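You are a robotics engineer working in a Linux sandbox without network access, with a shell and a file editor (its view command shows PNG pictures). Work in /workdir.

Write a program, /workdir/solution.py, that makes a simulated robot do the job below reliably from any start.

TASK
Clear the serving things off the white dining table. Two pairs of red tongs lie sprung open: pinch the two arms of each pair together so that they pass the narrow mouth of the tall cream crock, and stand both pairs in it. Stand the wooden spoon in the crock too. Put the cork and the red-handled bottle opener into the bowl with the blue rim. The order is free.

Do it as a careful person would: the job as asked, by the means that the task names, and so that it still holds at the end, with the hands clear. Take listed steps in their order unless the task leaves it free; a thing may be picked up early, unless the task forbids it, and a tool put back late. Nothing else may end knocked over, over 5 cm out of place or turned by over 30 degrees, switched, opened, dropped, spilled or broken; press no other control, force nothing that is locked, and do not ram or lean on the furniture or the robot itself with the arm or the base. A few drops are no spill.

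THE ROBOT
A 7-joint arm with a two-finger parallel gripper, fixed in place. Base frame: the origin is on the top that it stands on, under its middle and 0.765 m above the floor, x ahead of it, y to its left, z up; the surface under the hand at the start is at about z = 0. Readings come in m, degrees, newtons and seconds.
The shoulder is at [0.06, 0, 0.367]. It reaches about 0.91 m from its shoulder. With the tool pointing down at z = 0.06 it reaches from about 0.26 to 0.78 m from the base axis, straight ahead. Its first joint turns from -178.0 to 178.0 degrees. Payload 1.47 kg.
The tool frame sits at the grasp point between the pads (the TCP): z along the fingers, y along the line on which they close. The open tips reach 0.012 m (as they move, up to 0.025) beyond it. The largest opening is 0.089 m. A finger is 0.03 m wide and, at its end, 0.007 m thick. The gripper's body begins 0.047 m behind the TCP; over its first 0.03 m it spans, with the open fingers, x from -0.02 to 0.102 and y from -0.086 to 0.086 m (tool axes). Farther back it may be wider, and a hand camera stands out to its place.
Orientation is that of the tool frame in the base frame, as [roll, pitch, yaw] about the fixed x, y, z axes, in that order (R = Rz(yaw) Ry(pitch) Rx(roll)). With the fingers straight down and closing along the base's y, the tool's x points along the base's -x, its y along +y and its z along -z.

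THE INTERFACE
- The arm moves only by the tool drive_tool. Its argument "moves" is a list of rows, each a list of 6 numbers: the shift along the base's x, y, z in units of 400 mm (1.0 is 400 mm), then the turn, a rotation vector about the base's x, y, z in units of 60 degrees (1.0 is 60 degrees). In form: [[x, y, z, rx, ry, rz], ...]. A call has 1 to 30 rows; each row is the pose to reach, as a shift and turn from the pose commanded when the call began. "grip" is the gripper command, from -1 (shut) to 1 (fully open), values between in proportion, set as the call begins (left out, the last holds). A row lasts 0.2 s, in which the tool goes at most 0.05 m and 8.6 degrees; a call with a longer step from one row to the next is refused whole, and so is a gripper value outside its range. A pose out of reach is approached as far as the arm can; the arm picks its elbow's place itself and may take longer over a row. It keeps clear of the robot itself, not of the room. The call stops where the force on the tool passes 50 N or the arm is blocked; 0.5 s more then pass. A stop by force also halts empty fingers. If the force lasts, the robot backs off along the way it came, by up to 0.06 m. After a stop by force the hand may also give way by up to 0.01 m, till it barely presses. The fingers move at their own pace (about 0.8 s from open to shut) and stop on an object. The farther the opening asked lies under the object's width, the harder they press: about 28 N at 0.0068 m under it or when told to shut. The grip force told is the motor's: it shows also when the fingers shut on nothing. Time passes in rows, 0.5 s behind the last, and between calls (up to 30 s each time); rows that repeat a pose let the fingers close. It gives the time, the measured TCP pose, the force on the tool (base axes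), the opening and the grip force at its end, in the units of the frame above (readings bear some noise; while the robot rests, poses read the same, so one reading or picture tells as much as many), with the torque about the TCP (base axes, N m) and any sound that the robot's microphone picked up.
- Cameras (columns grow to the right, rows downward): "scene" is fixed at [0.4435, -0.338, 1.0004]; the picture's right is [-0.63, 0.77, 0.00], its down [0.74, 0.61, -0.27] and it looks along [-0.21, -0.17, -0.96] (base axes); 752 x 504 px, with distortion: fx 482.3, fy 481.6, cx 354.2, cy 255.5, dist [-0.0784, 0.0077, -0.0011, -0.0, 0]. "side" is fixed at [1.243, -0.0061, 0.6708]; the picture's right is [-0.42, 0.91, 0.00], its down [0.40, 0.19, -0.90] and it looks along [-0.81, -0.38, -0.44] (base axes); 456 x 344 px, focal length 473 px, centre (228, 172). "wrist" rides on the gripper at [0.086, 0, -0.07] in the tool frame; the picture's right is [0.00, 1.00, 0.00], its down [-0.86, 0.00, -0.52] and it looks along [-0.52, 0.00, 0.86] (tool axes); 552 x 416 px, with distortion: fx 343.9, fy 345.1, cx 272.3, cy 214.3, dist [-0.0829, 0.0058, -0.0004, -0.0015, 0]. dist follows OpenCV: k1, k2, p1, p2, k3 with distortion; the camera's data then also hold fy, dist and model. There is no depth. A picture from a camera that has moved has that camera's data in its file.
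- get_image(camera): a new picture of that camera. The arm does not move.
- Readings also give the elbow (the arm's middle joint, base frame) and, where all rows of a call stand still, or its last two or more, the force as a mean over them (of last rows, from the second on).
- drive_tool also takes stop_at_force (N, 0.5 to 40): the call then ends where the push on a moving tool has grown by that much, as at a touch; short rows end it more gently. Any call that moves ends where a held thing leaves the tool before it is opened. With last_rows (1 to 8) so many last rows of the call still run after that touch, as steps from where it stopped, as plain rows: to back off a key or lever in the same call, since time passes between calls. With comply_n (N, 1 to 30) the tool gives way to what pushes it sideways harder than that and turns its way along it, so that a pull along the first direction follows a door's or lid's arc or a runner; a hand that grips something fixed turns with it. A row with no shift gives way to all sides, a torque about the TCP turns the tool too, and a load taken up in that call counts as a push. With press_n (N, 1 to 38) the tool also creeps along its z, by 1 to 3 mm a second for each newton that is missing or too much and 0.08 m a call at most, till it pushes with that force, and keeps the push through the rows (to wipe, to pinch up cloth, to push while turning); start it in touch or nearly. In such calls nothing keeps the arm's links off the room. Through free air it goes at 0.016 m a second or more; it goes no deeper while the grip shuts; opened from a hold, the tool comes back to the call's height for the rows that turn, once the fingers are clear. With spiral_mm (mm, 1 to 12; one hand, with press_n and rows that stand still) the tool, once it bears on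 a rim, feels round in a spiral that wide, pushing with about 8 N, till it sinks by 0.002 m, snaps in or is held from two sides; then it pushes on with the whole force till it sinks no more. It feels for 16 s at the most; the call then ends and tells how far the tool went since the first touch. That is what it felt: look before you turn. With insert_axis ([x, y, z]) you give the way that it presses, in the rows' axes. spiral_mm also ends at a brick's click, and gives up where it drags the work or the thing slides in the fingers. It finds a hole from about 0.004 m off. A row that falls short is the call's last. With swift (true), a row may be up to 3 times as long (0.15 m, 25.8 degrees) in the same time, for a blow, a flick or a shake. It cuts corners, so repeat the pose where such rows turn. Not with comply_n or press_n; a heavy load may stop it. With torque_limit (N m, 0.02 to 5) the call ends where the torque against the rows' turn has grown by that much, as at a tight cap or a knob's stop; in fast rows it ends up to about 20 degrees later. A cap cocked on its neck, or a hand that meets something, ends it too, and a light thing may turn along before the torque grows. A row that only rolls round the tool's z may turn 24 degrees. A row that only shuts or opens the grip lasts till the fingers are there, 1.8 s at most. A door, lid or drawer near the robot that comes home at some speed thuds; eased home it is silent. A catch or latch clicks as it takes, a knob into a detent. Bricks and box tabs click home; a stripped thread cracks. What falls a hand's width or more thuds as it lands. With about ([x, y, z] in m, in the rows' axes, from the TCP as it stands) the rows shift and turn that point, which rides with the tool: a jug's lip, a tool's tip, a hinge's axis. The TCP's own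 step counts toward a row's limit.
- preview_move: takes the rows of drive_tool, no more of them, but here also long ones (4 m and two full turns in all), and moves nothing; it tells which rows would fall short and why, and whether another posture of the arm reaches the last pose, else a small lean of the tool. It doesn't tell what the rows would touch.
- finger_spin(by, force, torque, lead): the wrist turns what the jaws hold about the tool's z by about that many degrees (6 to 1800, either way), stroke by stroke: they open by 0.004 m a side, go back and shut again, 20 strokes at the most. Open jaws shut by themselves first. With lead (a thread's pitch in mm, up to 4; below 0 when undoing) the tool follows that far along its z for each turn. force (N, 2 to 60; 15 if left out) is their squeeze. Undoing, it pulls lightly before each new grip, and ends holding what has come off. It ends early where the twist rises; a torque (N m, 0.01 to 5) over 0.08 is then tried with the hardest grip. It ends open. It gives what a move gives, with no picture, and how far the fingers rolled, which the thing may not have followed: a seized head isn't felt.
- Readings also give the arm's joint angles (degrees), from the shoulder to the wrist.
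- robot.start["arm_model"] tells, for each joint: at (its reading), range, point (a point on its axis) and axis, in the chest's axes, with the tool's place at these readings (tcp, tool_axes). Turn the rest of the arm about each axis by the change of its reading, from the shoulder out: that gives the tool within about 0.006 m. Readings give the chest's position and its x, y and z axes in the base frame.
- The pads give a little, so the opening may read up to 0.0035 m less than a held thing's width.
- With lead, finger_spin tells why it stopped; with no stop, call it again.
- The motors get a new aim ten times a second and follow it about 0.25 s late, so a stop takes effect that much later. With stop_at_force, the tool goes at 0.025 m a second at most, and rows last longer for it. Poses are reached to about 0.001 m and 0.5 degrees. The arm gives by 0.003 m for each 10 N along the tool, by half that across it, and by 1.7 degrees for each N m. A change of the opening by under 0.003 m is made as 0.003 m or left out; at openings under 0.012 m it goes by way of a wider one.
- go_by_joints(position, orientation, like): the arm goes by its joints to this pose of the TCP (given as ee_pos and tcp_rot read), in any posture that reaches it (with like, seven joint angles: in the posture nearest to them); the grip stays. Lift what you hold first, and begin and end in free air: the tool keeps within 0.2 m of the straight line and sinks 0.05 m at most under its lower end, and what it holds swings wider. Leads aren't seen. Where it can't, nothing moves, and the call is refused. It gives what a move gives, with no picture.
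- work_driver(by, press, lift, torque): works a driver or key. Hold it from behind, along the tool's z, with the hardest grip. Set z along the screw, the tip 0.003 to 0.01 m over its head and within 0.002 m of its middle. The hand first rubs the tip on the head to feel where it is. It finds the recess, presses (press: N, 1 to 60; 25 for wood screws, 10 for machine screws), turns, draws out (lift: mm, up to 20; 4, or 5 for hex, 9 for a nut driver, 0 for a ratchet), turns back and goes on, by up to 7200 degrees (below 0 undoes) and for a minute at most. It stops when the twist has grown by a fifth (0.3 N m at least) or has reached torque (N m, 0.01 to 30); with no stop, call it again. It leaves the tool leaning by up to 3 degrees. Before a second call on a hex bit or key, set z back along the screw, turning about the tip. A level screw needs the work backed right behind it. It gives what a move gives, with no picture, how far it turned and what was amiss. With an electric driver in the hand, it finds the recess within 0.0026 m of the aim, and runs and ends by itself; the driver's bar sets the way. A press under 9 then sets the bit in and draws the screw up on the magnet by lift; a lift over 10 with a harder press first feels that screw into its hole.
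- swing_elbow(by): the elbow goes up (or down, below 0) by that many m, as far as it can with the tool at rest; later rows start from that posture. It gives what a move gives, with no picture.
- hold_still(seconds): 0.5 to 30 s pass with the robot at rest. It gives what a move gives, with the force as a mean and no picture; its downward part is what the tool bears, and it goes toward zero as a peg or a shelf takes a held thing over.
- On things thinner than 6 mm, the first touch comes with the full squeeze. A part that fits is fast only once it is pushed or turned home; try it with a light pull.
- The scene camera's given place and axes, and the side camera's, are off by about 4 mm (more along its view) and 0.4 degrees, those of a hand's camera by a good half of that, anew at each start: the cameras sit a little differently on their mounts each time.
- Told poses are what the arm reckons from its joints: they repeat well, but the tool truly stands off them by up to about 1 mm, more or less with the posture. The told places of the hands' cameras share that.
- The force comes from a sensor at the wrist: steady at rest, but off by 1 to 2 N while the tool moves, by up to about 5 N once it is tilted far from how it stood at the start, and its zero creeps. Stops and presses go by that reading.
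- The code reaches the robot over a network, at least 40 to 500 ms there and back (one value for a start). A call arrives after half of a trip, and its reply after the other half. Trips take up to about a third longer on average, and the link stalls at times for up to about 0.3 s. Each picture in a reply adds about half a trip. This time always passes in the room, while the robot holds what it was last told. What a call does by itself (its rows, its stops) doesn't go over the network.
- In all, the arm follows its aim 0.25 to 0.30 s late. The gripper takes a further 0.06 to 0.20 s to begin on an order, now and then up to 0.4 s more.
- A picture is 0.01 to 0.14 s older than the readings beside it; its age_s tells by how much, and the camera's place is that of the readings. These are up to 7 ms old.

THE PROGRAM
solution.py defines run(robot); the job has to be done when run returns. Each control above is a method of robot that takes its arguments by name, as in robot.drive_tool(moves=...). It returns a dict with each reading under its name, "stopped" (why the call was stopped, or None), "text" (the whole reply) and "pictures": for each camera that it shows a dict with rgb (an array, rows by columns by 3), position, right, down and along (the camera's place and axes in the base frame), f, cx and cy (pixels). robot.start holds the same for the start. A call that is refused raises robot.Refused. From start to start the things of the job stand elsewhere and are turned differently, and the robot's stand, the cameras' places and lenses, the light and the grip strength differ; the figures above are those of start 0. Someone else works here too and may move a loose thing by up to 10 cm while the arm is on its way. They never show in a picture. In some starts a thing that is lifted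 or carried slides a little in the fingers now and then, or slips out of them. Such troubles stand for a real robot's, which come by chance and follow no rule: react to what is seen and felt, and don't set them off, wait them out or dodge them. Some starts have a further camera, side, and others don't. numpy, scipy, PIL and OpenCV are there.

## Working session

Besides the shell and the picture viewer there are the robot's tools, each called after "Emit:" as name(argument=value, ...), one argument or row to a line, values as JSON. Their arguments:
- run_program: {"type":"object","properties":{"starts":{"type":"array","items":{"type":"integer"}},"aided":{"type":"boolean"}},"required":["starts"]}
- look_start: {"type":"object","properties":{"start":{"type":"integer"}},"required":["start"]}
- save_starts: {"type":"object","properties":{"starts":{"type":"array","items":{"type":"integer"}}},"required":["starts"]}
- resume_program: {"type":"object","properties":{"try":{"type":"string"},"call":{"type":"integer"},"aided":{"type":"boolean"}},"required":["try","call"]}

Start 0 reads:
time: 0.0
ee_pos: [0.2495, -0.3492, 0.3028]
tcp_rot: [180.0, 0.0, 180.0]
force: [0.0, 0.0, 0.0]
ft_torque: [0.0, 0.0, 0.0]
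grip_width: 0.0888
finger_force: 0.1
joint angles: [-67.5, -12.3, 5.8, 134.0, 1.4, 58.2, 117.3]
elbow: [0.0609, 0.012, 0.6639]
chest position: [0.0, 0.0, 0.3672]
chest axes: [[1.0, 0.0, 0.0], [0.0, 1.0, 0.0], [0.0, 0.0, 1.0]]
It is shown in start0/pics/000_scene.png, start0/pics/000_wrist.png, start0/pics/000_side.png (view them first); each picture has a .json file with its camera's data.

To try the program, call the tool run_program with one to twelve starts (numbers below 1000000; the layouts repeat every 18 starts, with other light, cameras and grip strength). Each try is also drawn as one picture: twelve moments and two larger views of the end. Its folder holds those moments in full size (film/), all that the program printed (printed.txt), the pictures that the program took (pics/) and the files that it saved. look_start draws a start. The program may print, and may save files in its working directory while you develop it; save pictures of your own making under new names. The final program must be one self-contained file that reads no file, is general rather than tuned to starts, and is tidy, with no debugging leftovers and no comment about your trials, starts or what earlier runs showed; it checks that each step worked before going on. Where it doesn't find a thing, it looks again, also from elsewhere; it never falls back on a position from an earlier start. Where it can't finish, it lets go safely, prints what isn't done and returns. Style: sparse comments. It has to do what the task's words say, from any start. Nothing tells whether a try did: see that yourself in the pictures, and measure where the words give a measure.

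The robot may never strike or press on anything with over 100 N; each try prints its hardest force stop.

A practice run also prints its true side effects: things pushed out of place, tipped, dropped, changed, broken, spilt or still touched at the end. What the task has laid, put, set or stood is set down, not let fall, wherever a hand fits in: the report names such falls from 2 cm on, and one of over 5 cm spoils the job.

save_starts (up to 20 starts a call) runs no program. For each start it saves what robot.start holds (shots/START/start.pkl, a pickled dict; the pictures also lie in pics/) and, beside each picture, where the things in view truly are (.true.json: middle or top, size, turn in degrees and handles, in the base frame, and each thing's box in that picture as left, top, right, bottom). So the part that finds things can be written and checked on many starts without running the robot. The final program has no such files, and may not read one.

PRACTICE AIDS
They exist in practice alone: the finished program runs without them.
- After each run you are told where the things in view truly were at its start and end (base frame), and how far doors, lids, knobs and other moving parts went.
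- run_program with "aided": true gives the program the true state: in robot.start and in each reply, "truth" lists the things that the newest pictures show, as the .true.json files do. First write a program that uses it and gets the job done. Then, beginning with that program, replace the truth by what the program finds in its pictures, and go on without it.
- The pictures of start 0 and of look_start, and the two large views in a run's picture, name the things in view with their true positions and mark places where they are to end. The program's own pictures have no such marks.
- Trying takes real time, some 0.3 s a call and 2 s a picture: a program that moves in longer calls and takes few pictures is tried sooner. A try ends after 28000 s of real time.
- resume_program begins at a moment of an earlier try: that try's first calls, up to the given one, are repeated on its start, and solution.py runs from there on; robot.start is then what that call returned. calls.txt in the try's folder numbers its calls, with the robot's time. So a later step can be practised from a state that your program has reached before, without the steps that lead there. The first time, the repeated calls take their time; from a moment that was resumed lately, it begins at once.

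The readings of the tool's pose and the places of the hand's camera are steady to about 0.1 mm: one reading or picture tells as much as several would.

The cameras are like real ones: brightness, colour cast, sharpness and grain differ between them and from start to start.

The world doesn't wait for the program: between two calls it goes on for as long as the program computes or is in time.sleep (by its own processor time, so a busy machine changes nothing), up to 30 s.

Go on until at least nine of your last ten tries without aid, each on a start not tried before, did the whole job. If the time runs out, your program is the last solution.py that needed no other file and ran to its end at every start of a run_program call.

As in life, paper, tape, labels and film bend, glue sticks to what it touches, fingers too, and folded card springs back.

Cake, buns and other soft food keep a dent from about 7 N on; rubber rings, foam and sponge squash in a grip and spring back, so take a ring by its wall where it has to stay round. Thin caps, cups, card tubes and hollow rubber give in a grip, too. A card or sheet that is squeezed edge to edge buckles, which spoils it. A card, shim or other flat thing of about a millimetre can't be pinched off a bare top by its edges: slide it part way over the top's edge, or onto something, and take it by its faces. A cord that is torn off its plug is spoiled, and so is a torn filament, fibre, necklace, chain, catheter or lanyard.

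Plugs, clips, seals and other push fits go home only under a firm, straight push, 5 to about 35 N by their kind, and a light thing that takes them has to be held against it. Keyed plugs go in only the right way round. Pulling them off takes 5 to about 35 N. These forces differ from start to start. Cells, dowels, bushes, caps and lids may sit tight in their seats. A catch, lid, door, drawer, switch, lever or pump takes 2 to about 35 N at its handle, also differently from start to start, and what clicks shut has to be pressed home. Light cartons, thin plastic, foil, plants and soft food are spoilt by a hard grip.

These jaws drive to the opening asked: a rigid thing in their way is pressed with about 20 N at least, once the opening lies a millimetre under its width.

```bash
cd /workdir; ls -laR . | head -50; cat start0/pics/*.json; nproc; free -g; python3 -c "import cv2, scipy, numpy; print(cv2.__version__, scipy.__version__, numpy.__version__)"; pip list 2>/dev/null
```

```text
.:
total 16
drwxr-xr-x  4 agent agent 4096 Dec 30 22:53 .
drwxr-xr-x 22 root  root  4096 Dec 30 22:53 ..
drwxr-xr-x  2 agent agent 4096 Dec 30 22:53 pics
drwxr-xr-x  3 agent agent 4096 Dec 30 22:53 start0

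./pics:
total 8
drwxr-xr-x 2 agent agent 4096 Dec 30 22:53 .
drwxr-xr-x 4 agent agent 4096 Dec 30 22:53 ..

./start0:
total 12
drwxr-xr-x 3 agent agent 4096 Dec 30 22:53 .
drwxr-xr-x 4 agent agent 4096 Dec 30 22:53 ..
drwxr-xr-x 2 agent agent 4096 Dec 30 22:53 pics

./start0/pics:
total 1100
drwxr-xr-x 2 agent agent   4096 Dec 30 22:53 .
drwxr-xr-x 3 agent agent   4096 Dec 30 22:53 ..
-rw-r--r-- 1 agent agent    273 Jan  1  1970 000_scene.json
-rw-r--r-- 1 agent agent 498765 Jan  1  1970 000_scene.png
-rw-r--r-- 1 agent agent    196 Jan  1  1970 000_side.json
-rw-r--r-- 1 agent agent 243775 Jan  1  1970 000_side.png
-rw-r--r-- 1 agent agent    274 Jan  1  1970 000_wrist.json
-rw-r--r-- 1 agent agent 359371 Jan  1  1970 000_wrist.png
{"position": [0.4435, -0.338, 1.0004], "right": [-0.6334, 0.7738, 0.0], "down": [0.7444, 0.6093, -0.273], "along": [-0.2113, -0.1729, -0.962], "f": 482.3, "cx": 354.2, "cy": 255.5, "fy": 481.6, "dist": [-0.0784, 0.0077, -0.0011, -0.0, 0], "model": "radial", "age_s": 0.094}{"position": [1.243, -0.0061, 0.6708], "right": [-0.4208, 0.9071, 0.0], "down": [0.4028, 0.1869, -0.896], "along": [-0.8128, -0.3771, -0.444], "f": 472.6, "cx": 228.0, "cy": 172.0, "age_s": 0.079}{"position": [0.1634, -0.3499, 0.3724], "right": [0.0004, 1.0, 0.0008], "down": [0.8572, -0.0007, 0.515], "along": [0.515, 0.0005, -0.8572], "f": 343.9, "cx": 272.3, "cy": 214.3, "fy": 345.1, "dist": [-0.0829, 0.0058, -0.0004, -0.0015, 0], "model": "radial", "age_s": 0.033}2
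               total        used        free      shared  buff/cache   available
Mem:               3           0           3           0           0           3
Swap:              0           0           0
4.12.0 1.16.1 2.3.5
```

View /workdir/start0/pics/000_scene.png

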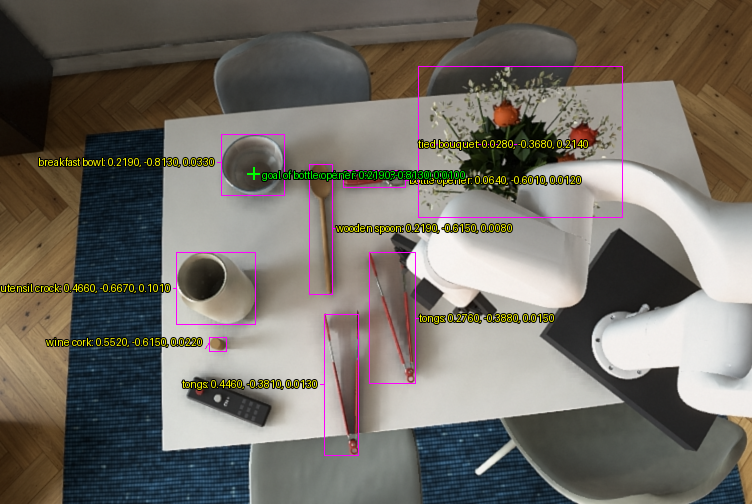

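View /workdir/start0/pics/000_wrist.png

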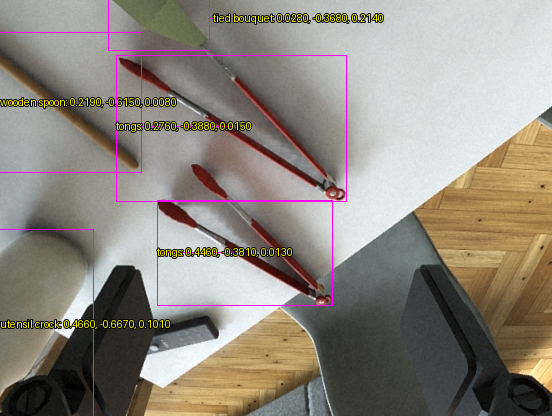

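View /workdir/start0/pics/000_side.png

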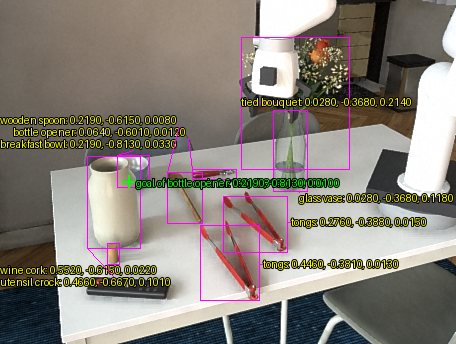

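Emit:
save_starts(
  starts=[0,1,2,3,4,5,6,7,8,9,10,11,12,13,14,15,16,17],
)

```text
shots/0: start.pkl, pics/000_scene.true.json, pics/000_wrist.true.json, pics/000_side.true.json
shots/1: start.pkl, pics/000_scene.true.json, pics/000_wrist.true.json, pics/000_side.true.json
shots/2: start.pkl, pics/000_scene.true.json, pics/000_wrist.true.json, pics/000_side.true.json
shots/3: start.pkl, pics/000_scene.true.json, pics/000_wrist.true.json, pics/000_side.true.json
shots/4: start.pkl, pics/000_scene.true.json, pics/000_wrist.true.json, pics/000_side.true.json
shots/5: start.pkl, pics/000_scene.true.json, pics/000_wrist.true.json, pics/000_side.true.json
shots/6: start.pkl, pics/000_scene.true.json, pics/000_wrist.true.json, pics/000_side.true.json
shots/7: start.pkl, pics/000_scene.true.json, pics/000_wrist.true.json, pics/000_side.true.json
shots/8: start.pkl, pics/000_scene.true.json, pics/000_wrist.true.json, pics/000_side.true.json
start 9: the simulator could not run this start; take another
shots/10: start.pkl, pics/000_scene.true.json, pics/000_wrist.true.json, pics/000_side.true.json
shots/11: start.pkl, pics/000_scene.true.json, pics/000_wrist.true.json, pics/000_side.true.json
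shots/12: start.pkl, pics/000_scene.true.json, pics/000_wrist.true.json, pics/000_side.true.json
shots/13: start.pkl, pics/000_scene.true.json, pics/000_wrist.true.json, pics/000_side.true.json
shots/14: start.pkl, pics/000_scene.true.json, pics/000_wrist.true.json, pics/000_side.true.json
shots/15: start.pkl, pics/000_scene.true.json, pics/000_wrist.true.json, pics/000_side.true.json
shots/16: start.pkl, pics/000_scene.true.json, pics/000_wrist.true.json, pics/000_side.true.json
shots/17: start.pkl, pics/000_scene.true.json, pics/000_wrist.true.json, pics/000_side.true.json
```

```bash
cd /workdir; mkdir -p dev v; cat > dev/overview.py <<'E'
import pickle, json, glob, os, cv2, numpy as np
ims=[]
for i in range(18):
    d=f'shots/{i}'
    if not os.path.exists(d+'/start.pkl'): continue
    s=pickle.load(open(d+'/start.pkl','rb'))
    print('==',i,s['ee_pos'],s['tcp_rot'],s['joint angles'],list(s['pictures']), s['pictures']['scene']['position'], s['pictures']['scene']['rgb'].shape, s['pictures']['wrist']['rgb'].shape, s['pictures']['wrist']['f'])
    th={}
    for f in glob.glob(d+'/pics/*.true.json'):
        for t in json.load(open(f))['things']:
            th[(t['name'],tuple(t['centre']))]=t
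    for k in sorted(th):
        t=th[k]; print('  ',t['name'],t['centre'],t['size'],t['yaw'],t['tilt'],t['foot_top_z'],t.get('handles',''))
    im=s['pictures']['scene']['rgb'][:,:,::-1].copy()
    im=cv2.resize(im,(752,504))
    cv2.putText(im,str(i),(10,30),0,1,(0,255,255),2)
    ims.append(im)
while len(ims)%6: ims.append(ims[0]*0)
for k in range(0,len(ims),6):
    cv2.imwrite(f'v/ov{k//6}.jpg',np.vstack([np.hstack(ims[k+j:k+j+2]) for j in (0,2,4)]),[1,92])
E
python3 dev/overview.py; python3 -c "
import pkgutil; print([m.name for m in pkgutil.iter_modules() if 'site-packages' in str(m.module_finder)])"
```

```text
== 0 [0.2495, -0.3492, 0.3028] [180.0, 0.0, 180.0] [-67.5, -12.3, 5.8, 134.0, 1.4, 58.2, 117.3] ['scene', 'wrist', 'side'] [ 0.4435 -0.338   1.0004] (504, 752, 3) (416, 552, 3) 343.9
   bottle opener [0.064, -0.601, 0.012] [0.14, 0.041, 0.023] 135.0 0 [0.0, 0.023] [[0.085, -0.623, 0.011]]
   breakfast bowl [0.219, -0.813, 0.033] [0.136, 0.133, 0.066] 135.0 0 [0.0, 0.066] 
   glass vase [0.028, -0.368, 0.118] [0.09, 0.088, 0.235] 135.0 0 [0.0, 0.235] 
   tied bouquet [0.028, -0.368, 0.214] [0.24, 0.24, 0.42] 135.0 0 [0.004, 0.424] 
   tongs [0.276, -0.388, 0.015] [0.269, 0.045, 0.03] -131.0 0 [0.0, 0.03] [[0.286, -0.354, 0.015]]
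   tongs [0.446, -0.381, 0.013] [0.269, 0.045, 0.03] -135.0 2 [-0.007, 0.032] [[0.458, -0.348, 0.012]]
   utensil crock [0.466, -0.667, 0.101] [0.112, 0.109, 0.201] -153.0 0 [0.0, 0.201] 
   wine cork [0.552, -0.615, 0.022] [0.023, 0.023, 0.044] 37.0 0 [0.0, 0.044] 
   wooden spoon [0.219, -0.615, 0.008] [0.299, 0.048, 0.016] -135.0 0 [0.0, 0.016] [[0.262, -0.573, 0.006]]
== 1 [-0.0455, -0.532, 0.3056] [-180.0, 0.0, 180.0] [-95.9, 14.9, -6.0, 101.9, 1.7, 63.4, 77.6] ['scene', 'wrist', 'side'] [ 0.5336 -0.4944  0.9874] (504, 752, 3) (416, 552, 3) 343.9
['OpenGL', 'PIL', 'absl', 'etils', 'fsspec', 'glfw', 'importlib_resources', 'mujoco', 'numpy', 'scipy', 'typing_extensions', 'zipp']Traceback (most recent call last):
  File "/workdir/dev/overview.py", line 11, in <module>
    th[(t['name'],tuple(t['centre']))]=t
                        ~^^^^^^^^^^
KeyError: 'centre'
```

```bash
cd /workdir; sed -i "s/th\[(t\['name'\],tuple(t\['centre'\]))\]=t/th[(t['name'],tuple(t.get('centre',t.get('top',()))))]=t/; s/print('  ',t\['name'\].*/print('  ',*[v for k,v in t.items() if k!='box'])/" dev/overview.py; python3 dev/overview.py; cat shots/1/pics/000_scene.true.json
```

```text
== 0 [0.2495, -0.3492, 0.3028] [180.0, 0.0, 180.0] [-67.5, -12.3, 5.8, 134.0, 1.4, 58.2, 117.3] ['scene', 'wrist', 'side'] [ 0.4435 -0.338   1.0004] (504, 752, 3) (416, 552, 3) 343.9
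   bottle opener [0.064, -0.601, 0.012] [0.14, 0.041, 0.023] 135.0 0 [0.0, 0.023] [[0.085, -0.623, 0.011]]
   breakfast bowl [0.219, -0.813, 0.033] [0.136, 0.133, 0.066] 135.0 0 [0.0, 0.066]
   glass vase [0.028, -0.368, 0.118] [0.09, 0.088, 0.235] 135.0 0 [0.0, 0.235]
   tied bouquet [0.028, -0.368, 0.214] [0.24, 0.24, 0.42] 135.0 0 [0.004, 0.424]
   tongs [0.276, -0.388, 0.015] [0.269, 0.045, 0.03] -131.0 0 [0.0, 0.03] [[0.286, -0.354, 0.015]]
   tongs [0.446, -0.381, 0.013] [0.269, 0.045, 0.03] -135.0 2 [-0.007, 0.032] [[0.458, -0.348, 0.012]]
   utensil crock [0.466, -0.667, 0.101] [0.112, 0.109, 0.201] -153.0 0 [0.0, 0.201]
   wine cork [0.552, -0.615, 0.022] [0.023, 0.023, 0.044] 37.0 0 [0.0, 0.044]
   wooden spoon [0.219, -0.615, 0.008] [0.299, 0.048, 0.016] -135.0 0 [0.0, 0.016] [[0.262, -0.573, 0.006]]
== 1 [-0.0455, -0.532, 0.3056] [-180.0, 0.0, 180.0] [-95.9, 14.9, -6.0, 101.9, 1.7, 63.4, 77.6] ['scene', 'wrist', 'side'] [ 0.5336 -0.4944  0.9874] (504, 752, 3) (416, 552, 3) 343.9
   bottle opener [0.028, -0.566, 0.012] [0.14, 0.041, 0.023] 135.0 0 [0.0, 0.023] [[0.05, -0.588, 0.011]]
   breakfast bowl [0.184, -0.778, 0.033] [0.136, 0.133, 0.066] 135.0 0 [0.0, 0.066]
   crock [0.456, -0.622, 0.005] [0.071, 0.071] -77.0
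   glass vase [-0.007, -0.332, 0.118] [0.09, 0.088, 0.235] 135.0 0 [0.0, 0.235]
   tied bouquet [-0.007, -0.332, 0.214] [0.24, 0.24, 0.42] 135.0 0 [0.004, 0.424]
   tongs [0.283, -0.304, 0.015] [0.269, 0.045, 0.03] -135.0 0 [0.0, 0.03] [[0.295, -0.271, 0.015]]
   tongs [0.41, -0.346, 0.013] [0.269, 0.045, 0.03] -135.0 2 [-0.007, 0.032] [[0.422, -0.313, 0.012]]
   wine cork [0.394, -0.429, 0.022] [0.023, 0.023, 0.044] 47.0 0 [0.0, 0.044]
   wooden spoon [0.184, -0.58, 0.008] [0.299, 0.048, 0.016] -135.0 0 [0.0, 0.016] [[0.226, -0.538, 0.006]]
== 2 [-0.0123, -0.5334, 0.387] [-180.0, 0.0, -180.0] [-95.1, 11.9, -2.9, 92.4, 0.7, 75.8, 81.8] ['scene', 'wrist', 'side'] [ 0.2008 -0.5431  1.0321] (504, 752, 3) (416, 552, 3) 343.9
   bottle opener [0.064, -0.601, 0.012] [0.14, 0.041, 0.023] 135.0 0 [0.0, 0.023] [[0.085, -0.623, 0.011]]
   breakfast bowl [0.219, -0.813, 0.033] [0.136, 0.133, 0.066] 135.0 0 [0.0, 0.066]
   crock [0.402, -0.581, 0.005] [0.071, 0.071] 55.0
   glass vase [0.028, -0.368, 0.118] [0.09, 0.088, 0.235] 135.0 0 [0.0, 0.235]
   tied bouquet [0.028, -0.368, 0.214] [0.24, 0.24, 0.42] 135.0 0 [0.004, 0.424]
   tongs [0.318, -0.339, 0.015] [0.269, 0.045, 0.03] -135.0 0 [0.0, 0.03] [[0.33, -0.306, 0.015]]
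   tongs [0.446, -0.381, 0.013] [0.269, 0.045, 0.03] -135.0 2 [-0.007, 0.032] [[0.458, -0.348, 0.012]]
   wine cork [0.462, -0.721, 0.022] [0.023, 0.023, 0.044] 51.0 0 [0.0, 0.044]
   wooden spoon [0.219, -0.615, 0.008] [0.299, 0.048, 0.016] -135.0 0 [0.0, 0.016] [[0.262, -0.573, 0.006]]
== 3 [0.273, -0.4592, 0.3085] [-180.0, 0.0, 180.0] [-63.6, 7.8, -1.6, 110.6, 0.3, 61.6, 114.7] ['scene', 'wrist', 'side'] [ 0.5615 -0.231   1.0364] (504, 752, 3) (416, 552, 3) 343.9
   bottle opener [0.42, -0.38, 0.012] [0.14, 0.041, 0.023] 180.0 0 [0.0, 0.023] [[0.451, -0.381, 0.011]]
   breakfast bowl [0.68, -0.42, 0.033] [0.136, 0.133, 0.066] 180.0 0 [0.0, 0.066]
   crock [0.706, -0.103, 0.005] [0.071, 0.071] -95.0
   glass vase [0.23, -0.24, 0.118] [0.09, 0.088, 0.235] 180.0 0 [0.0, 0.235]
   tied bouquet [0.23, -0.24, 0.214] [0.24, 0.24, 0.42] 180.0 0 [0.004, 0.424]
   tongs [0.415, -0.015, 0.015] [0.269, 0.045, 0.03] -90.0 0 [0.0, 0.03] [[0.4, 0.017, 0.015]]
   tongs [0.535, 0.045, 0.013] [0.269, 0.045, 0.03] -90.0 2 [-0.007, 0.032] [[0.52, 0.077, 0.012]]
   wine cork [0.64, 0.013, 0.022] [0.023, 0.023, 0.044] -147.0 0 [0.0, 0.044]
   wooden spoon [0.54, -0.28, 0.008] [0.299, 0.048, 0.016] -90.0 0 [0.0, 0.016] [[0.54, -0.221, 0.006]]
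== 4 [-0.0388, -0.5329, 0.3832] [-179.9, 0.0, -179.9] [-95.5, 12.5, -5.8, 92.2, 1.3, 75.2, 78.5] ['scene', 'wrist', 'side'] [ 0.321  -0.4676  1.0326] (504, 752, 3) (416, 552, 3) 343.9
   bottle opener [0.028, -0.566, 0.012] [0.14, 0.041, 0.023] 135.0 0 [0.0, 0.023] [[0.05, -0.588, 0.011]]
   breakfast bowl [0.184, -0.778, 0.033] [0.136, 0.133, 0.066] 135.0 0 [0.0, 0.066]
   crock [0.419, -0.61, 0.005] [0.071, 0.071] -6.0
   glass vase [-0.007, -0.332, 0.118] [0.09, 0.088, 0.235] 135.0 0 [0.0, 0.235]
   tied bouquet [-0.007, -0.332, 0.214] [0.24, 0.24, 0.42] 135.0 0 [0.004, 0.424]
   tongs [0.283, -0.304, 0.015] [0.269, 0.045, 0.03] -135.0 0 [0.0, 0.03] [[0.295, -0.271, 0.015]]
   tongs [0.41, -0.346, 0.013] [0.269, 0.045, 0.03] -135.0 2 [-0.007, 0.032] [[0.422, -0.313, 0.012]]
   wine cork [0.424, -0.455, 0.022] [0.023, 0.023, 0.044] -82.0 0 [0.0, 0.044]
   wooden spoon [0.184, -0.58, 0.008] [0.299, 0.048, 0.016] -135.0 0 [0.0, 0.016] [[0.226, -0.538, 0.006]]
== 5 [0.0229, -0.5333, 0.3008] [179.9, 0.0, -180.0] [-89.6, 13.6, -4.8, 104.3, 1.3, 62.2, 85.2] ['scene', 'wrist', 'side'] [ 0.2886 -0.4489  1.0369] (504, 752, 3) (416, 552, 3) 343.9
   bottle opener [-0.007, -0.53, 0.012] [0.14, 0.041, 0.023] 135.0 0 [0.0, 0.023] [[0.015, -0.553, 0.011]]
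   breakfast bowl [0.148, -0.742, 0.033] [0.136, 0.133, 0.066] 135.0 0 [0.0, 0.066]
   crock [0.396, -0.537, 0.005] [0.071, 0.071] -139.0
   glass vase [-0.042, -0.297, 0.118] [0.09, 0.088, 0.235] 135.0 0 [0.0, 0.235]
   tied bouquet [-0.042, -0.297, 0.214] [0.24, 0.24, 0.42] 135.0 0 [0.004, 0.424]
   tongs [0.247, -0.268, 0.015] [0.269, 0.045, 0.03] -135.0 0 [0.0, 0.03] [[0.259, -0.236, 0.015]]
   tongs [0.375, -0.311, 0.013] [0.269, 0.045, 0.03] -135.0 2 [-0.007, 0.032] [[0.387, -0.278, 0.012]]
   utensil crock [0.396, -0.537, 0.101] [0.112, 0.109, 0.201] -139.0 0 [0.0, 0.201]
   wine cork [0.32, -0.464, 0.022] [0.023, 0.023, 0.044] -2.0 0 [0.0, 0.044]
   wooden spoon [0.148, -0.544, 0.008] [0.299, 0.048, 0.016] -135.0 0 [0.0, 0.016] [[0.191, -0.503, 0.006]]
== 6 [0.1299, -0.3781, 0.3623] [180.0, 0.0, -180.0] [-85.5, -17.7, 5.3, 129.1, 1.8, 68.6, 98.9] ['scene', 'wrist', 'side'] [ 0.412  -0.5257  1.0533] (504, 752, 3) (416, 552, 3) 343.9
   bottle opener [0.028, -0.566, 0.012] [0.14, 0.041, 0.023] 135.0 0 [0.0, 0.023] [[0.05, -0.588, 0.011]]
   breakfast bowl [0.184, -0.778, 0.033] [0.136, 0.133, 0.066] 135.0 0 [0.0, 0.066]
   crock [0.354, -0.636, 0.005] [0.071, 0.071] 135.0
   glass vase [-0.007, -0.332, 0.118] [0.09, 0.088, 0.235] 135.0 0 [0.0, 0.235]
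   tied bouquet [-0.006, -0.335, 0.214] [0.24, 0.24, 0.42] 141.0 1 [0.002, 0.426]
   tongs [0.283, -0.304, 0.015] [0.269, 0.045, 0.03] -135.0 0 [0.0, 0.03] [[0.295, -0.271, 0.015]]
   tongs [0.434, -0.514, 0.015] [0.269, 0.045, 0.03] 135.0 0 [0.0, 0.03] [[0.467, -0.527, 0.015]]
   utensil crock [0.354, -0.636, 0.101] [0.112, 0.109, 0.201] 135.0 0 [0.0, 0.201]
   wine cork [0.445, -0.711, 0.022] [0.023, 0.023, 0.044] 71.0 0 [0.0, 0.044]
   wooden spoon [0.184, -0.58, 0.008] [0.299, 0.048, 0.016] -135.0 0 [0.0, 0.016] [[0.226, -0.538, 0.006]]
== 7 [0.2439, -0.361, 0.3573] [-180.0, 0.0, -180.0] [-68.8, -13.5, 5.4, 126.0, 1.3, 67.4, 115.9] ['scene', 'wrist', 'side'] [ 0.3395 -0.4409  1.0291] (504, 752, 3) (416, 552, 3) 343.9
   bottle opener [0.028, -0.566, 0.012] [0.14, 0.041, 0.023] 135.0 0 [0.0, 0.023] [[0.05, -0.588, 0.011]]
   breakfast bowl [0.184, -0.778, 0.033] [0.136, 0.133, 0.066] 135.0 0 [0.0, 0.066]
   crock [0.475, -0.574, 0.005] [0.071, 0.071] -59.0
   glass vase [-0.007, -0.332, 0.118] [0.09, 0.088, 0.235] 135.0 0 [0.0, 0.235]
   tied bouquet [-0.007, -0.332, 0.214] [0.24, 0.24, 0.42] 135.0 0 [0.004, 0.424]
   tongs [0.283, -0.304, 0.015] [0.269, 0.045, 0.03] -135.0 0 [0.0, 0.03] [[0.295, -0.271, 0.015]]
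   tongs [0.41, -0.346, 0.013] [0.269, 0.045, 0.03] -135.0 2 [-0.007, 0.032] [[0.422, -0.313, 0.012]]
   utensil crock [0.475, -0.574, 0.101] [0.112, 0.109, 0.201] -59.0 0 [0.0, 0.201]
   wine cork [0.434, -0.444, 0.022] [0.023, 0.023, 0.044] 13.0 0 [0.0, 0.044]
   wooden spoon [0.184, -0.58, 0.008] [0.299, 0.048, 0.016] -135.0 0 [0.0, 0.016] [[0.226, -0.538, 0.006]]
== 8 [0.1621, -0.509, 0.2774] [180.0, 0.0, -179.9] [-73.7, 12.1, -5.3, 110.4, 1.3, 57.5, 100.3] ['scene', 'wrist', 'side'] [ 0.3237 -0.6613  1.0177] (504, 752, 3) (416, 552, 3) 343.9
   bottle opener [0.064, -0.601, 0.012] [0.14, 0.041, 0.023] 135.0 0 [0.0, 0.023] [[0.085, -0.623, 0.011]]
   breakfast bowl [0.219, -0.813, 0.033] [0.136, 0.133, 0.066] 135.0 0 [0.0, 0.066]
   crock [0.414, -0.59, 0.005] [0.071, 0.071] -129.0
   glass vase [0.028, -0.368, 0.118] [0.09, 0.088, 0.235] 135.0 0 [0.0, 0.235]
   tied bouquet [0.028, -0.368, 0.214] [0.24, 0.24, 0.42] 135.0 0 [0.004, 0.424]
   tongs [0.285, -0.399, 0.015] [0.269, 0.045, 0.03] -153.0 0 [0.0, 0.03] [[0.306, -0.371, 0.015]]
   tongs [0.446, -0.381, 0.013] [0.269, 0.045, 0.03] -135.0 2 [-0.007, 0.032] [[0.458, -0.348, 0.012]]
   utensil crock [0.414, -0.59, 0.101] [0.112, 0.109, 0.201] -129.0 0 [0.0, 0.201]
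   wine cork [0.494, -0.482, 0.022] [0.023, 0.023, 0.044] 85.0 0 [0.0, 0.044]
   wooden spoon [0.219, -0.615, 0.008] [0.299, 0.048, 0.016] -135.0 0 [0.0, 0.016] [[0.262, -0.573, 0.006]]
== 10 [-0.1554, -0.5107, 0.2988] [180.0, 0.0, -179.9] [-108.0, 17.5, -5.5, 99.4, 1.8, 63.2, 65.8] ['scene', 'wrist', 'side'] [ 0.2598 -0.6459  1.0024] (504, 752, 3) (416, 552, 3) 343.9
   bottle opener [-0.007, -0.53, 0.012] [0.14, 0.041, 0.023] 135.0 0 [0.0, 0.023] [[0.015, -0.553, 0.011]]
   breakfast bowl [0.148, -0.742, 0.033] [0.136, 0.133, 0.066] 135.0 0 [0.0, 0.066]
   crock [0.404, -0.598, 0.005] [0.071, 0.071] -46.0
   glass vase [-0.042, -0.297, 0.118] [0.09, 0.088, 0.235] 135.0 0 [0.0, 0.235]
   tied bouquet [-0.042, -0.297, 0.214] [0.24, 0.24, 0.42] 135.0 0 [0.004, 0.424]
   tongs [0.247, -0.268, 0.015] [0.269, 0.045, 0.03] -135.0 0 [0.0, 0.03] [[0.259, -0.236, 0.015]]
   tongs [0.375, -0.311, 0.013] [0.269, 0.045, 0.03] -135.0 2 [-0.007, 0.032] [[0.387, -0.278, 0.012]]
   wine cork [0.421, -0.413, 0.022] [0.023, 0.023, 0.044] -103.0 0 [0.0, 0.044]
   wooden spoon [0.148, -0.544, 0.008] [0.299, 0.048, 0.016] -135.0 0 [0.0, 0.016] [[0.191, -0.503, 0.006]]
== 11 [0.1964, -0.419, 0.2889] [-180.0, 0.0, -180.0] [-73.7, -3.0, 1.8, 126.9, 0.1, 56.1, 107.9] ['scene', 'wrist', 'side'] [ 0.4485 -0.6974  1.3538] (504, 752, 3) (416, 552, 3) 343.9
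   bottle opener [0.028, -0.566, 0.012] [0.14, 0.041, 0.023] 135.0 0 [0.0, 0.023] [[0.05, -0.588, 0.011]]
   breakfast bowl [0.184, -0.778, 0.033] [0.136, 0.133, 0.066] 135.0 0 [0.0, 0.066]
   crock [0.479, -0.605, 0.005] [0.071, 0.071] -83.0
   glass vase [-0.007, -0.332, 0.118] [0.09, 0.088, 0.235] 135.0 0 [0.0, 0.235]
   tied bouquet [-0.007, -0.332, 0.214] [0.24, 0.24, 0.42] 135.0 0 [0.004, 0.424]
   tongs [0.283, -0.304, 0.015] [0.269, 0.045, 0.03] -135.0 0 [0.0, 0.03] [[0.295, -0.271, 0.015]]
   tongs [0.41, -0.346, 0.013] [0.269, 0.045, 0.03] -135.0 2 [-0.007, 0.032] [[0.422, -0.313, 0.012]]
   utensil crock [0.479, -0.605, 0.101] [0.112, 0.109, 0.201] -83.0 0 [0.0, 0.201]
   wine cork [0.211, -0.446, 0.022] [0.023, 0.023, 0.044] 55.0 0 [0.0, 0.044]
   wooden spoon [0.184, -0.58, 0.008] [0.299, 0.048, 0.016] -135.0 0 [0.0, 0.016] [[0.226, -0.538, 0.006]]
== 12 [0.0302, -0.5328, 0.3044] [179.9, 0.0, 179.7] [-89.1, 13.3, -4.5, 104.1, 1.1, 62.8, 86.4] ['scene', 'wrist', 'side'] [ 0.2861 -0.6918  1.0027] (504, 752, 3) (416, 552, 3) 343.9
   bottle opener [0.028, -0.566, 0.012] [0.14, 0.041, 0.023] 135.0 0 [0.0, 0.023] [[0.05, -0.588, 0.011]]
   breakfast bowl [0.184, -0.778, 0.033] [0.136, 0.133, 0.066] 135.0 0 [0.0, 0.066]
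   crock [0.354, -0.636, 0.005] [0.071, 0.071] 135.0
   glass vase [-0.007, -0.332, 0.118] [0.09, 0.088, 0.235] 135.0 0 [0.0, 0.235]
   tied bouquet [-0.007, -0.332, 0.214] [0.24, 0.24, 0.42] 135.0 0 [0.004, 0.424]
   tongs [0.283, -0.304, 0.015] [0.269, 0.045, 0.03] -135.0 0 [0.0, 0.03] [[0.295, -0.271, 0.015]]
   tongs [0.41, -0.346, 0.013] [0.269, 0.045, 0.03] -135.0 2 [-0.007, 0.032] [[0.422, -0.313, 0.012]]
   utensil crock [0.354, -0.636, 0.101] [0.112, 0.109, 0.201] 135.0 0 [0.0, 0.201]
   wine cork [0.409, -0.564, 0.022] [0.023, 0.023, 0.044] -79.0 0 [0.0, 0.044]
   wooden spoon [0.184, -0.58, 0.008] [0.299, 0.048, 0.016] -135.0 0 [0.0, 0.016] [[0.226, -0.538, 0.006]]
== 13 [0.4529, -0.2331, 0.3468] [-180.0, 0.0, -180.0] [-26.4, -3.1, -4.2, 117.1, -0.3, 66.0, 149.5] ['scene', 'wrist', 'side'] [ 0.3516 -0.6254  1.0163] (504, 752, 3) (416, 552, 3) 343.9
   bottle opener [0.028, -0.566, 0.012] [0.14, 0.041, 0.023] 135.0 0 [0.0, 0.023] [[0.05, -0.588, 0.011]]
   breakfast bowl [0.184, -0.778, 0.033] [0.136, 0.133, 0.066] 135.0 0 [0.0, 0.066]
   crock [0.437, -0.648, 0.005] [0.071, 0.071] -53.0
   remote channel button [0.594, -0.507, 0.022] [[0.594, -0.507, 0.025]] slides [0.0, 0.0, -1.0] -0.0 [0.0, 0.002]
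   television remote [0.587, -0.488, 0.009] [0.046, 0.17, 0.018] -160.0 0 [0.0, 0.018]
   tongs [0.283, -0.304, 0.015] [0.269, 0.045, 0.03] -135.0 0 [0.0, 0.03] [[0.295, -0.271, 0.015]]
   tongs [0.41, -0.346, 0.013] [0.269, 0.045, 0.03] -135.0 2 [-0.007, 0.032] [[0.422, -0.313, 0.012]]
   wine cork [0.399, -0.542, 0.022] [0.023, 0.023, 0.044] 76.0 0 [0.0, 0.044]
   wooden spoon [0.184, -0.58, 0.008] [0.299, 0.048, 0.016] -135.0 0 [0.0, 0.016] [[0.226, -0.538, 0.006]]
== 14 [-0.0557, -0.531, 0.305] [-180.0, 0.0, 180.0] [-97.0, 15.1, -5.9, 101.6, 1.7, 63.3, 76.5] ['scene', 'wrist', 'side'] [ 0.2801 -0.4665  1.0323] (504, 752, 3) (416, 552, 3) 343.9
   bottle opener [-0.007, -0.53, 0.012] [0.14, 0.041, 0.023] 135.0 0 [0.0, 0.023] [[0.015, -0.553, 0.011]]
   breakfast bowl [0.148, -0.742, 0.033] [0.136, 0.133, 0.066] 135.0 0 [0.0, 0.066]
   crock [0.435, -0.545, 0.005] [0.071, 0.071] 10.0
   glass vase [-0.042, -0.297, 0.118] [0.09, 0.088, 0.235] 135.0 0 [0.0, 0.235]
   tied bouquet [-0.042, -0.297, 0.214] [0.24, 0.24, 0.42] 135.0 0 [0.004, 0.424]
   tongs [0.247, -0.268, 0.015] [0.269, 0.045, 0.03] -135.0 0 [0.0, 0.03] [[0.259, -0.236, 0.015]]
   tongs [0.375, -0.311, 0.013] [0.269, 0.045, 0.03] -135.0 2 [-0.007, 0.032] [[0.387, -0.278, 0.012]]
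   wine cork [0.31, -0.482, 0.022] [0.023, 0.023, 0.044] -130.0 0 [0.0, 0.044]
   wooden spoon [0.149, -0.544, 0.008] [0.299, 0.048, 0.016] -135.0 0 [0.0, 0.016] [[0.191, -0.503, 0.006]]
== 15 [0.346, -0.2111, 0.3171] [180.0, 0.0, 180.0] [-52.9, -22.3, 15.0, 139.9, 6.4, 61.9, 138.0] ['scene', 'wrist', 'side'] [ 0.2875 -0.4523  1.0261] (504, 752, 3) (416, 552, 3) 343.9
   bottle opener [-0.007, -0.53, 0.012] [0.14, 0.041, 0.023] 135.0 0 [0.0, 0.023] [[0.015, -0.553, 0.011]]
   breakfast bowl [0.148, -0.742, 0.033] [0.136, 0.133, 0.066] 135.0 0 [0.0, 0.066]
   crock [0.339, -0.535, 0.005] [0.071, 0.071] 109.0
   remote channel button [0.558, -0.471, 0.022] [[0.558, -0.471, 0.025]] slides [0.0, 0.0, -1.0] -0.0 [0.0, 0.002]
   television remote [0.552, -0.453, 0.009] [0.046, 0.17, 0.018] -160.0 0 [0.0, 0.018]
   tied bouquet [-0.042, -0.297, 0.214] [0.24, 0.24, 0.42] 135.0 0 [0.004, 0.424]
   tongs [0.198, -0.309, 0.015] [0.269, 0.045, 0.03] 47.0 0 [0.0, 0.03] [[0.187, -0.342, 0.015]]
   tongs [0.375, -0.311, 0.013] [0.269, 0.045, 0.03] -135.0 2 [-0.007, 0.032] [[0.387, -0.278, 0.012]]
   utensil crock [0.339, -0.535, 0.101] [0.112, 0.109, 0.201] 109.0 0 [0.0, 0.201]
   wine cork [0.489, -0.571, 0.022] [0.023, 0.023, 0.044] -121.0 0 [0.0, 0.044]
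   wooden spoon [0.148, -0.544, 0.008] [0.299, 0.048, 0.016] -135.0 0 [0.0, 0.016] [[0.191, -0.503, 0.006]]
== 16 [0.3732, -0.3646, 0.3392] [-180.0, 0.0, 180.0] [-49.3, 1.6, 0.0, 113.0, 0.0, 65.3, 130.6] ['scene', 'wrist', 'side'] [ 0.2409 -0.7513  0.9782] (504, 752, 3) (416, 552, 3) 343.9
   bottle opener [0.028, -0.566, 0.012] [0.14, 0.041, 0.023] 135.0 0 [0.0, 0.023] [[0.05, -0.588, 0.011]]
   breakfast bowl [0.184, -0.778, 0.033] [0.136, 0.133, 0.066] 135.0 0 [0.0, 0.066]
   remote channel button [0.594, -0.507, 0.022] [[0.594, -0.507, 0.025]] slides [0.0, 0.0, -1.0] -0.0 [0.0, 0.002]
   remote power button [0.607, -0.544, 0.022] [[0.607, -0.544, 0.025]] slides [0.0, 0.0, -1.0] -0.0 [0.0, 0.002]
   television remote [0.587, -0.488, 0.009] [0.046, 0.17, 0.018] -160.0 0 [0.0, 0.018]
   tied bouquet [-0.007, -0.332, 0.214] [0.24, 0.24, 0.42] 135.0 0 [0.004, 0.424]
   tongs [0.283, -0.304, 0.015] [0.269, 0.045, 0.03] -135.0 0 [0.0, 0.03] [[0.295, -0.271, 0.015]]
   tongs [0.41, -0.346, 0.013] [0.269, 0.045, 0.03] -135.0 2 [-0.007, 0.032] [[0.422, -0.313, 0.012]]
   utensil crock [0.46, -0.6, 0.101] [0.112, 0.109, 0.201] -32.0 0 [0.0, 0.201]
   wine cork [0.412, -0.477, 0.022] [0.023, 0.023, 0.044] 91.0 0 [0.0, 0.044]
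   wooden spoon [0.184, -0.58, 0.008] [0.299, 0.048, 0.016] -135.0 0 [0.0, 0.016] [[0.226, -0.538, 0.006]]
== 17 [-0.1134, -0.5111, 0.2863] [180.0, 0.0, 180.0] [-103.6, 15.4, -5.7, 104.4, 1.7, 60.3, 70.0] ['scene', 'wrist', 'side'] [ 0.5076 -0.5595  1.0303] (504, 752, 3) (416, 552, 3) 343.9
   bottle opener [0.028, -0.566, 0.012] [0.14, 0.041, 0.023] 135.0 0 [0.0, 0.023] [[0.05, -0.588, 0.011]]
   breakfast bowl [0.184, -0.778, 0.033] [0.136, 0.133, 0.066] 135.0 0 [0.0, 0.066]
   crock [0.515, -0.655, 0.005] [0.071, 0.071] -87.0
   glass vase [-0.007, -0.332, 0.118] [0.09, 0.088, 0.235] 135.0 0 [0.0, 0.235]
   tied bouquet [-0.007, -0.332, 0.214] [0.24, 0.24, 0.42] 135.0 0 [0.004, 0.424]
   tongs [0.283, -0.304, 0.015] [0.269, 0.045, 0.03] -135.0 0 [0.0, 0.03] [[0.295, -0.271, 0.015]]
   tongs [0.41, -0.346, 0.013] [0.269, 0.045, 0.03] -135.0 2 [-0.007, 0.032] [[0.422, -0.313, 0.012]]
   wine cork [0.405, -0.538, 0.022] [0.023, 0.023, 0.044] 145.0 0 [0.0, 0.044]
   wooden spoon [0.184, -0.58, 0.008] [0.299, 0.048, 0.016] -135.0 0 [0.0, 0.016] [[0.226, -0.538, 0.006]]
{"time_s": 0.0, "things": [{"name": "wine cork", "centre": [0.394, -0.429, 0.022], "size": [0.023, 0.023, 0.044], "yaw": 47.0, "tilt": 0, "foot_top_z": [0.0, 0.044], "box": [376, 348, 389, 364]}, {"name": "breakfast bowl", "centre": [0.184, -0.778, 0.033], "size": [0.136, 0.133, 0.066], "yaw": 135.0, "tilt": 0, "foot_top_z": [0.0, 0.066], "box": [148, 220, 221, 291]}, {"name": "bottle opener", "centre": [0.028, -0.566, 0.012], "size": [0.14, 0.041, 0.023], "yaw": 135.0, "tilt": 0, "foot_top_z": [0.0, 0.023], "handles": [[0.05, -0.588, 0.011]], "box": [272, 159, 325, 209]}, {"name": "wooden spoon", "centre": [0.184, -0.58, 0.008], "size": [0.299, 0.048, 0.016], "yaw": -135.0, "tilt": 0, "foot_top_z": [0.0, 0.016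], "handles": [[0.226, -0.538, 0.006]], "box": [237, 207, 353, 306]}, {"name": "crock", "top": [0.456, -0.622, 0.005], "size": [0.071, 0.071], "yaw": -77.0}, {"name": "tongs", "centre": [0.41, -0.346, 0.013], "size": [0.269, 0.045, 0.03], "yaw": -135.0, "tilt": 2, "foot_top_z": [-0.007, 0.032], "handles": [[0.422, -0.313, 0.012]], "box": [365, 322, 500, 410]}, {"name": "tongs", "centre": [0.283, -0.304, 0.015], "size": [0.269, 0.045, 0.03], "yaw": -135.0, "tilt": 0, "foot_top_z": [0.0, 0.03], "handles": [[0.295, -0.271, 0.015]], "box": [380, 255, 511, 338]}, {"name": "tied bouquet", "centre": [-0.007, -0.332, 0.214], "size": [0.24, 0.24, 0.42], "yaw": 135.0, "tilt": 0, "foot_top_z": [0.004, 0.424], "box": [332, -25, 530, 153]}, {"name": "glass vase", "centre": [-0.007, -0.332, 0.118], "size": [0.09, 0.088, 0.235], "yaw": 135.0, "tilt": 0, "foot_top_z": [0.0, 0.235], "box": [387, 99, 439, 180]}]}
```

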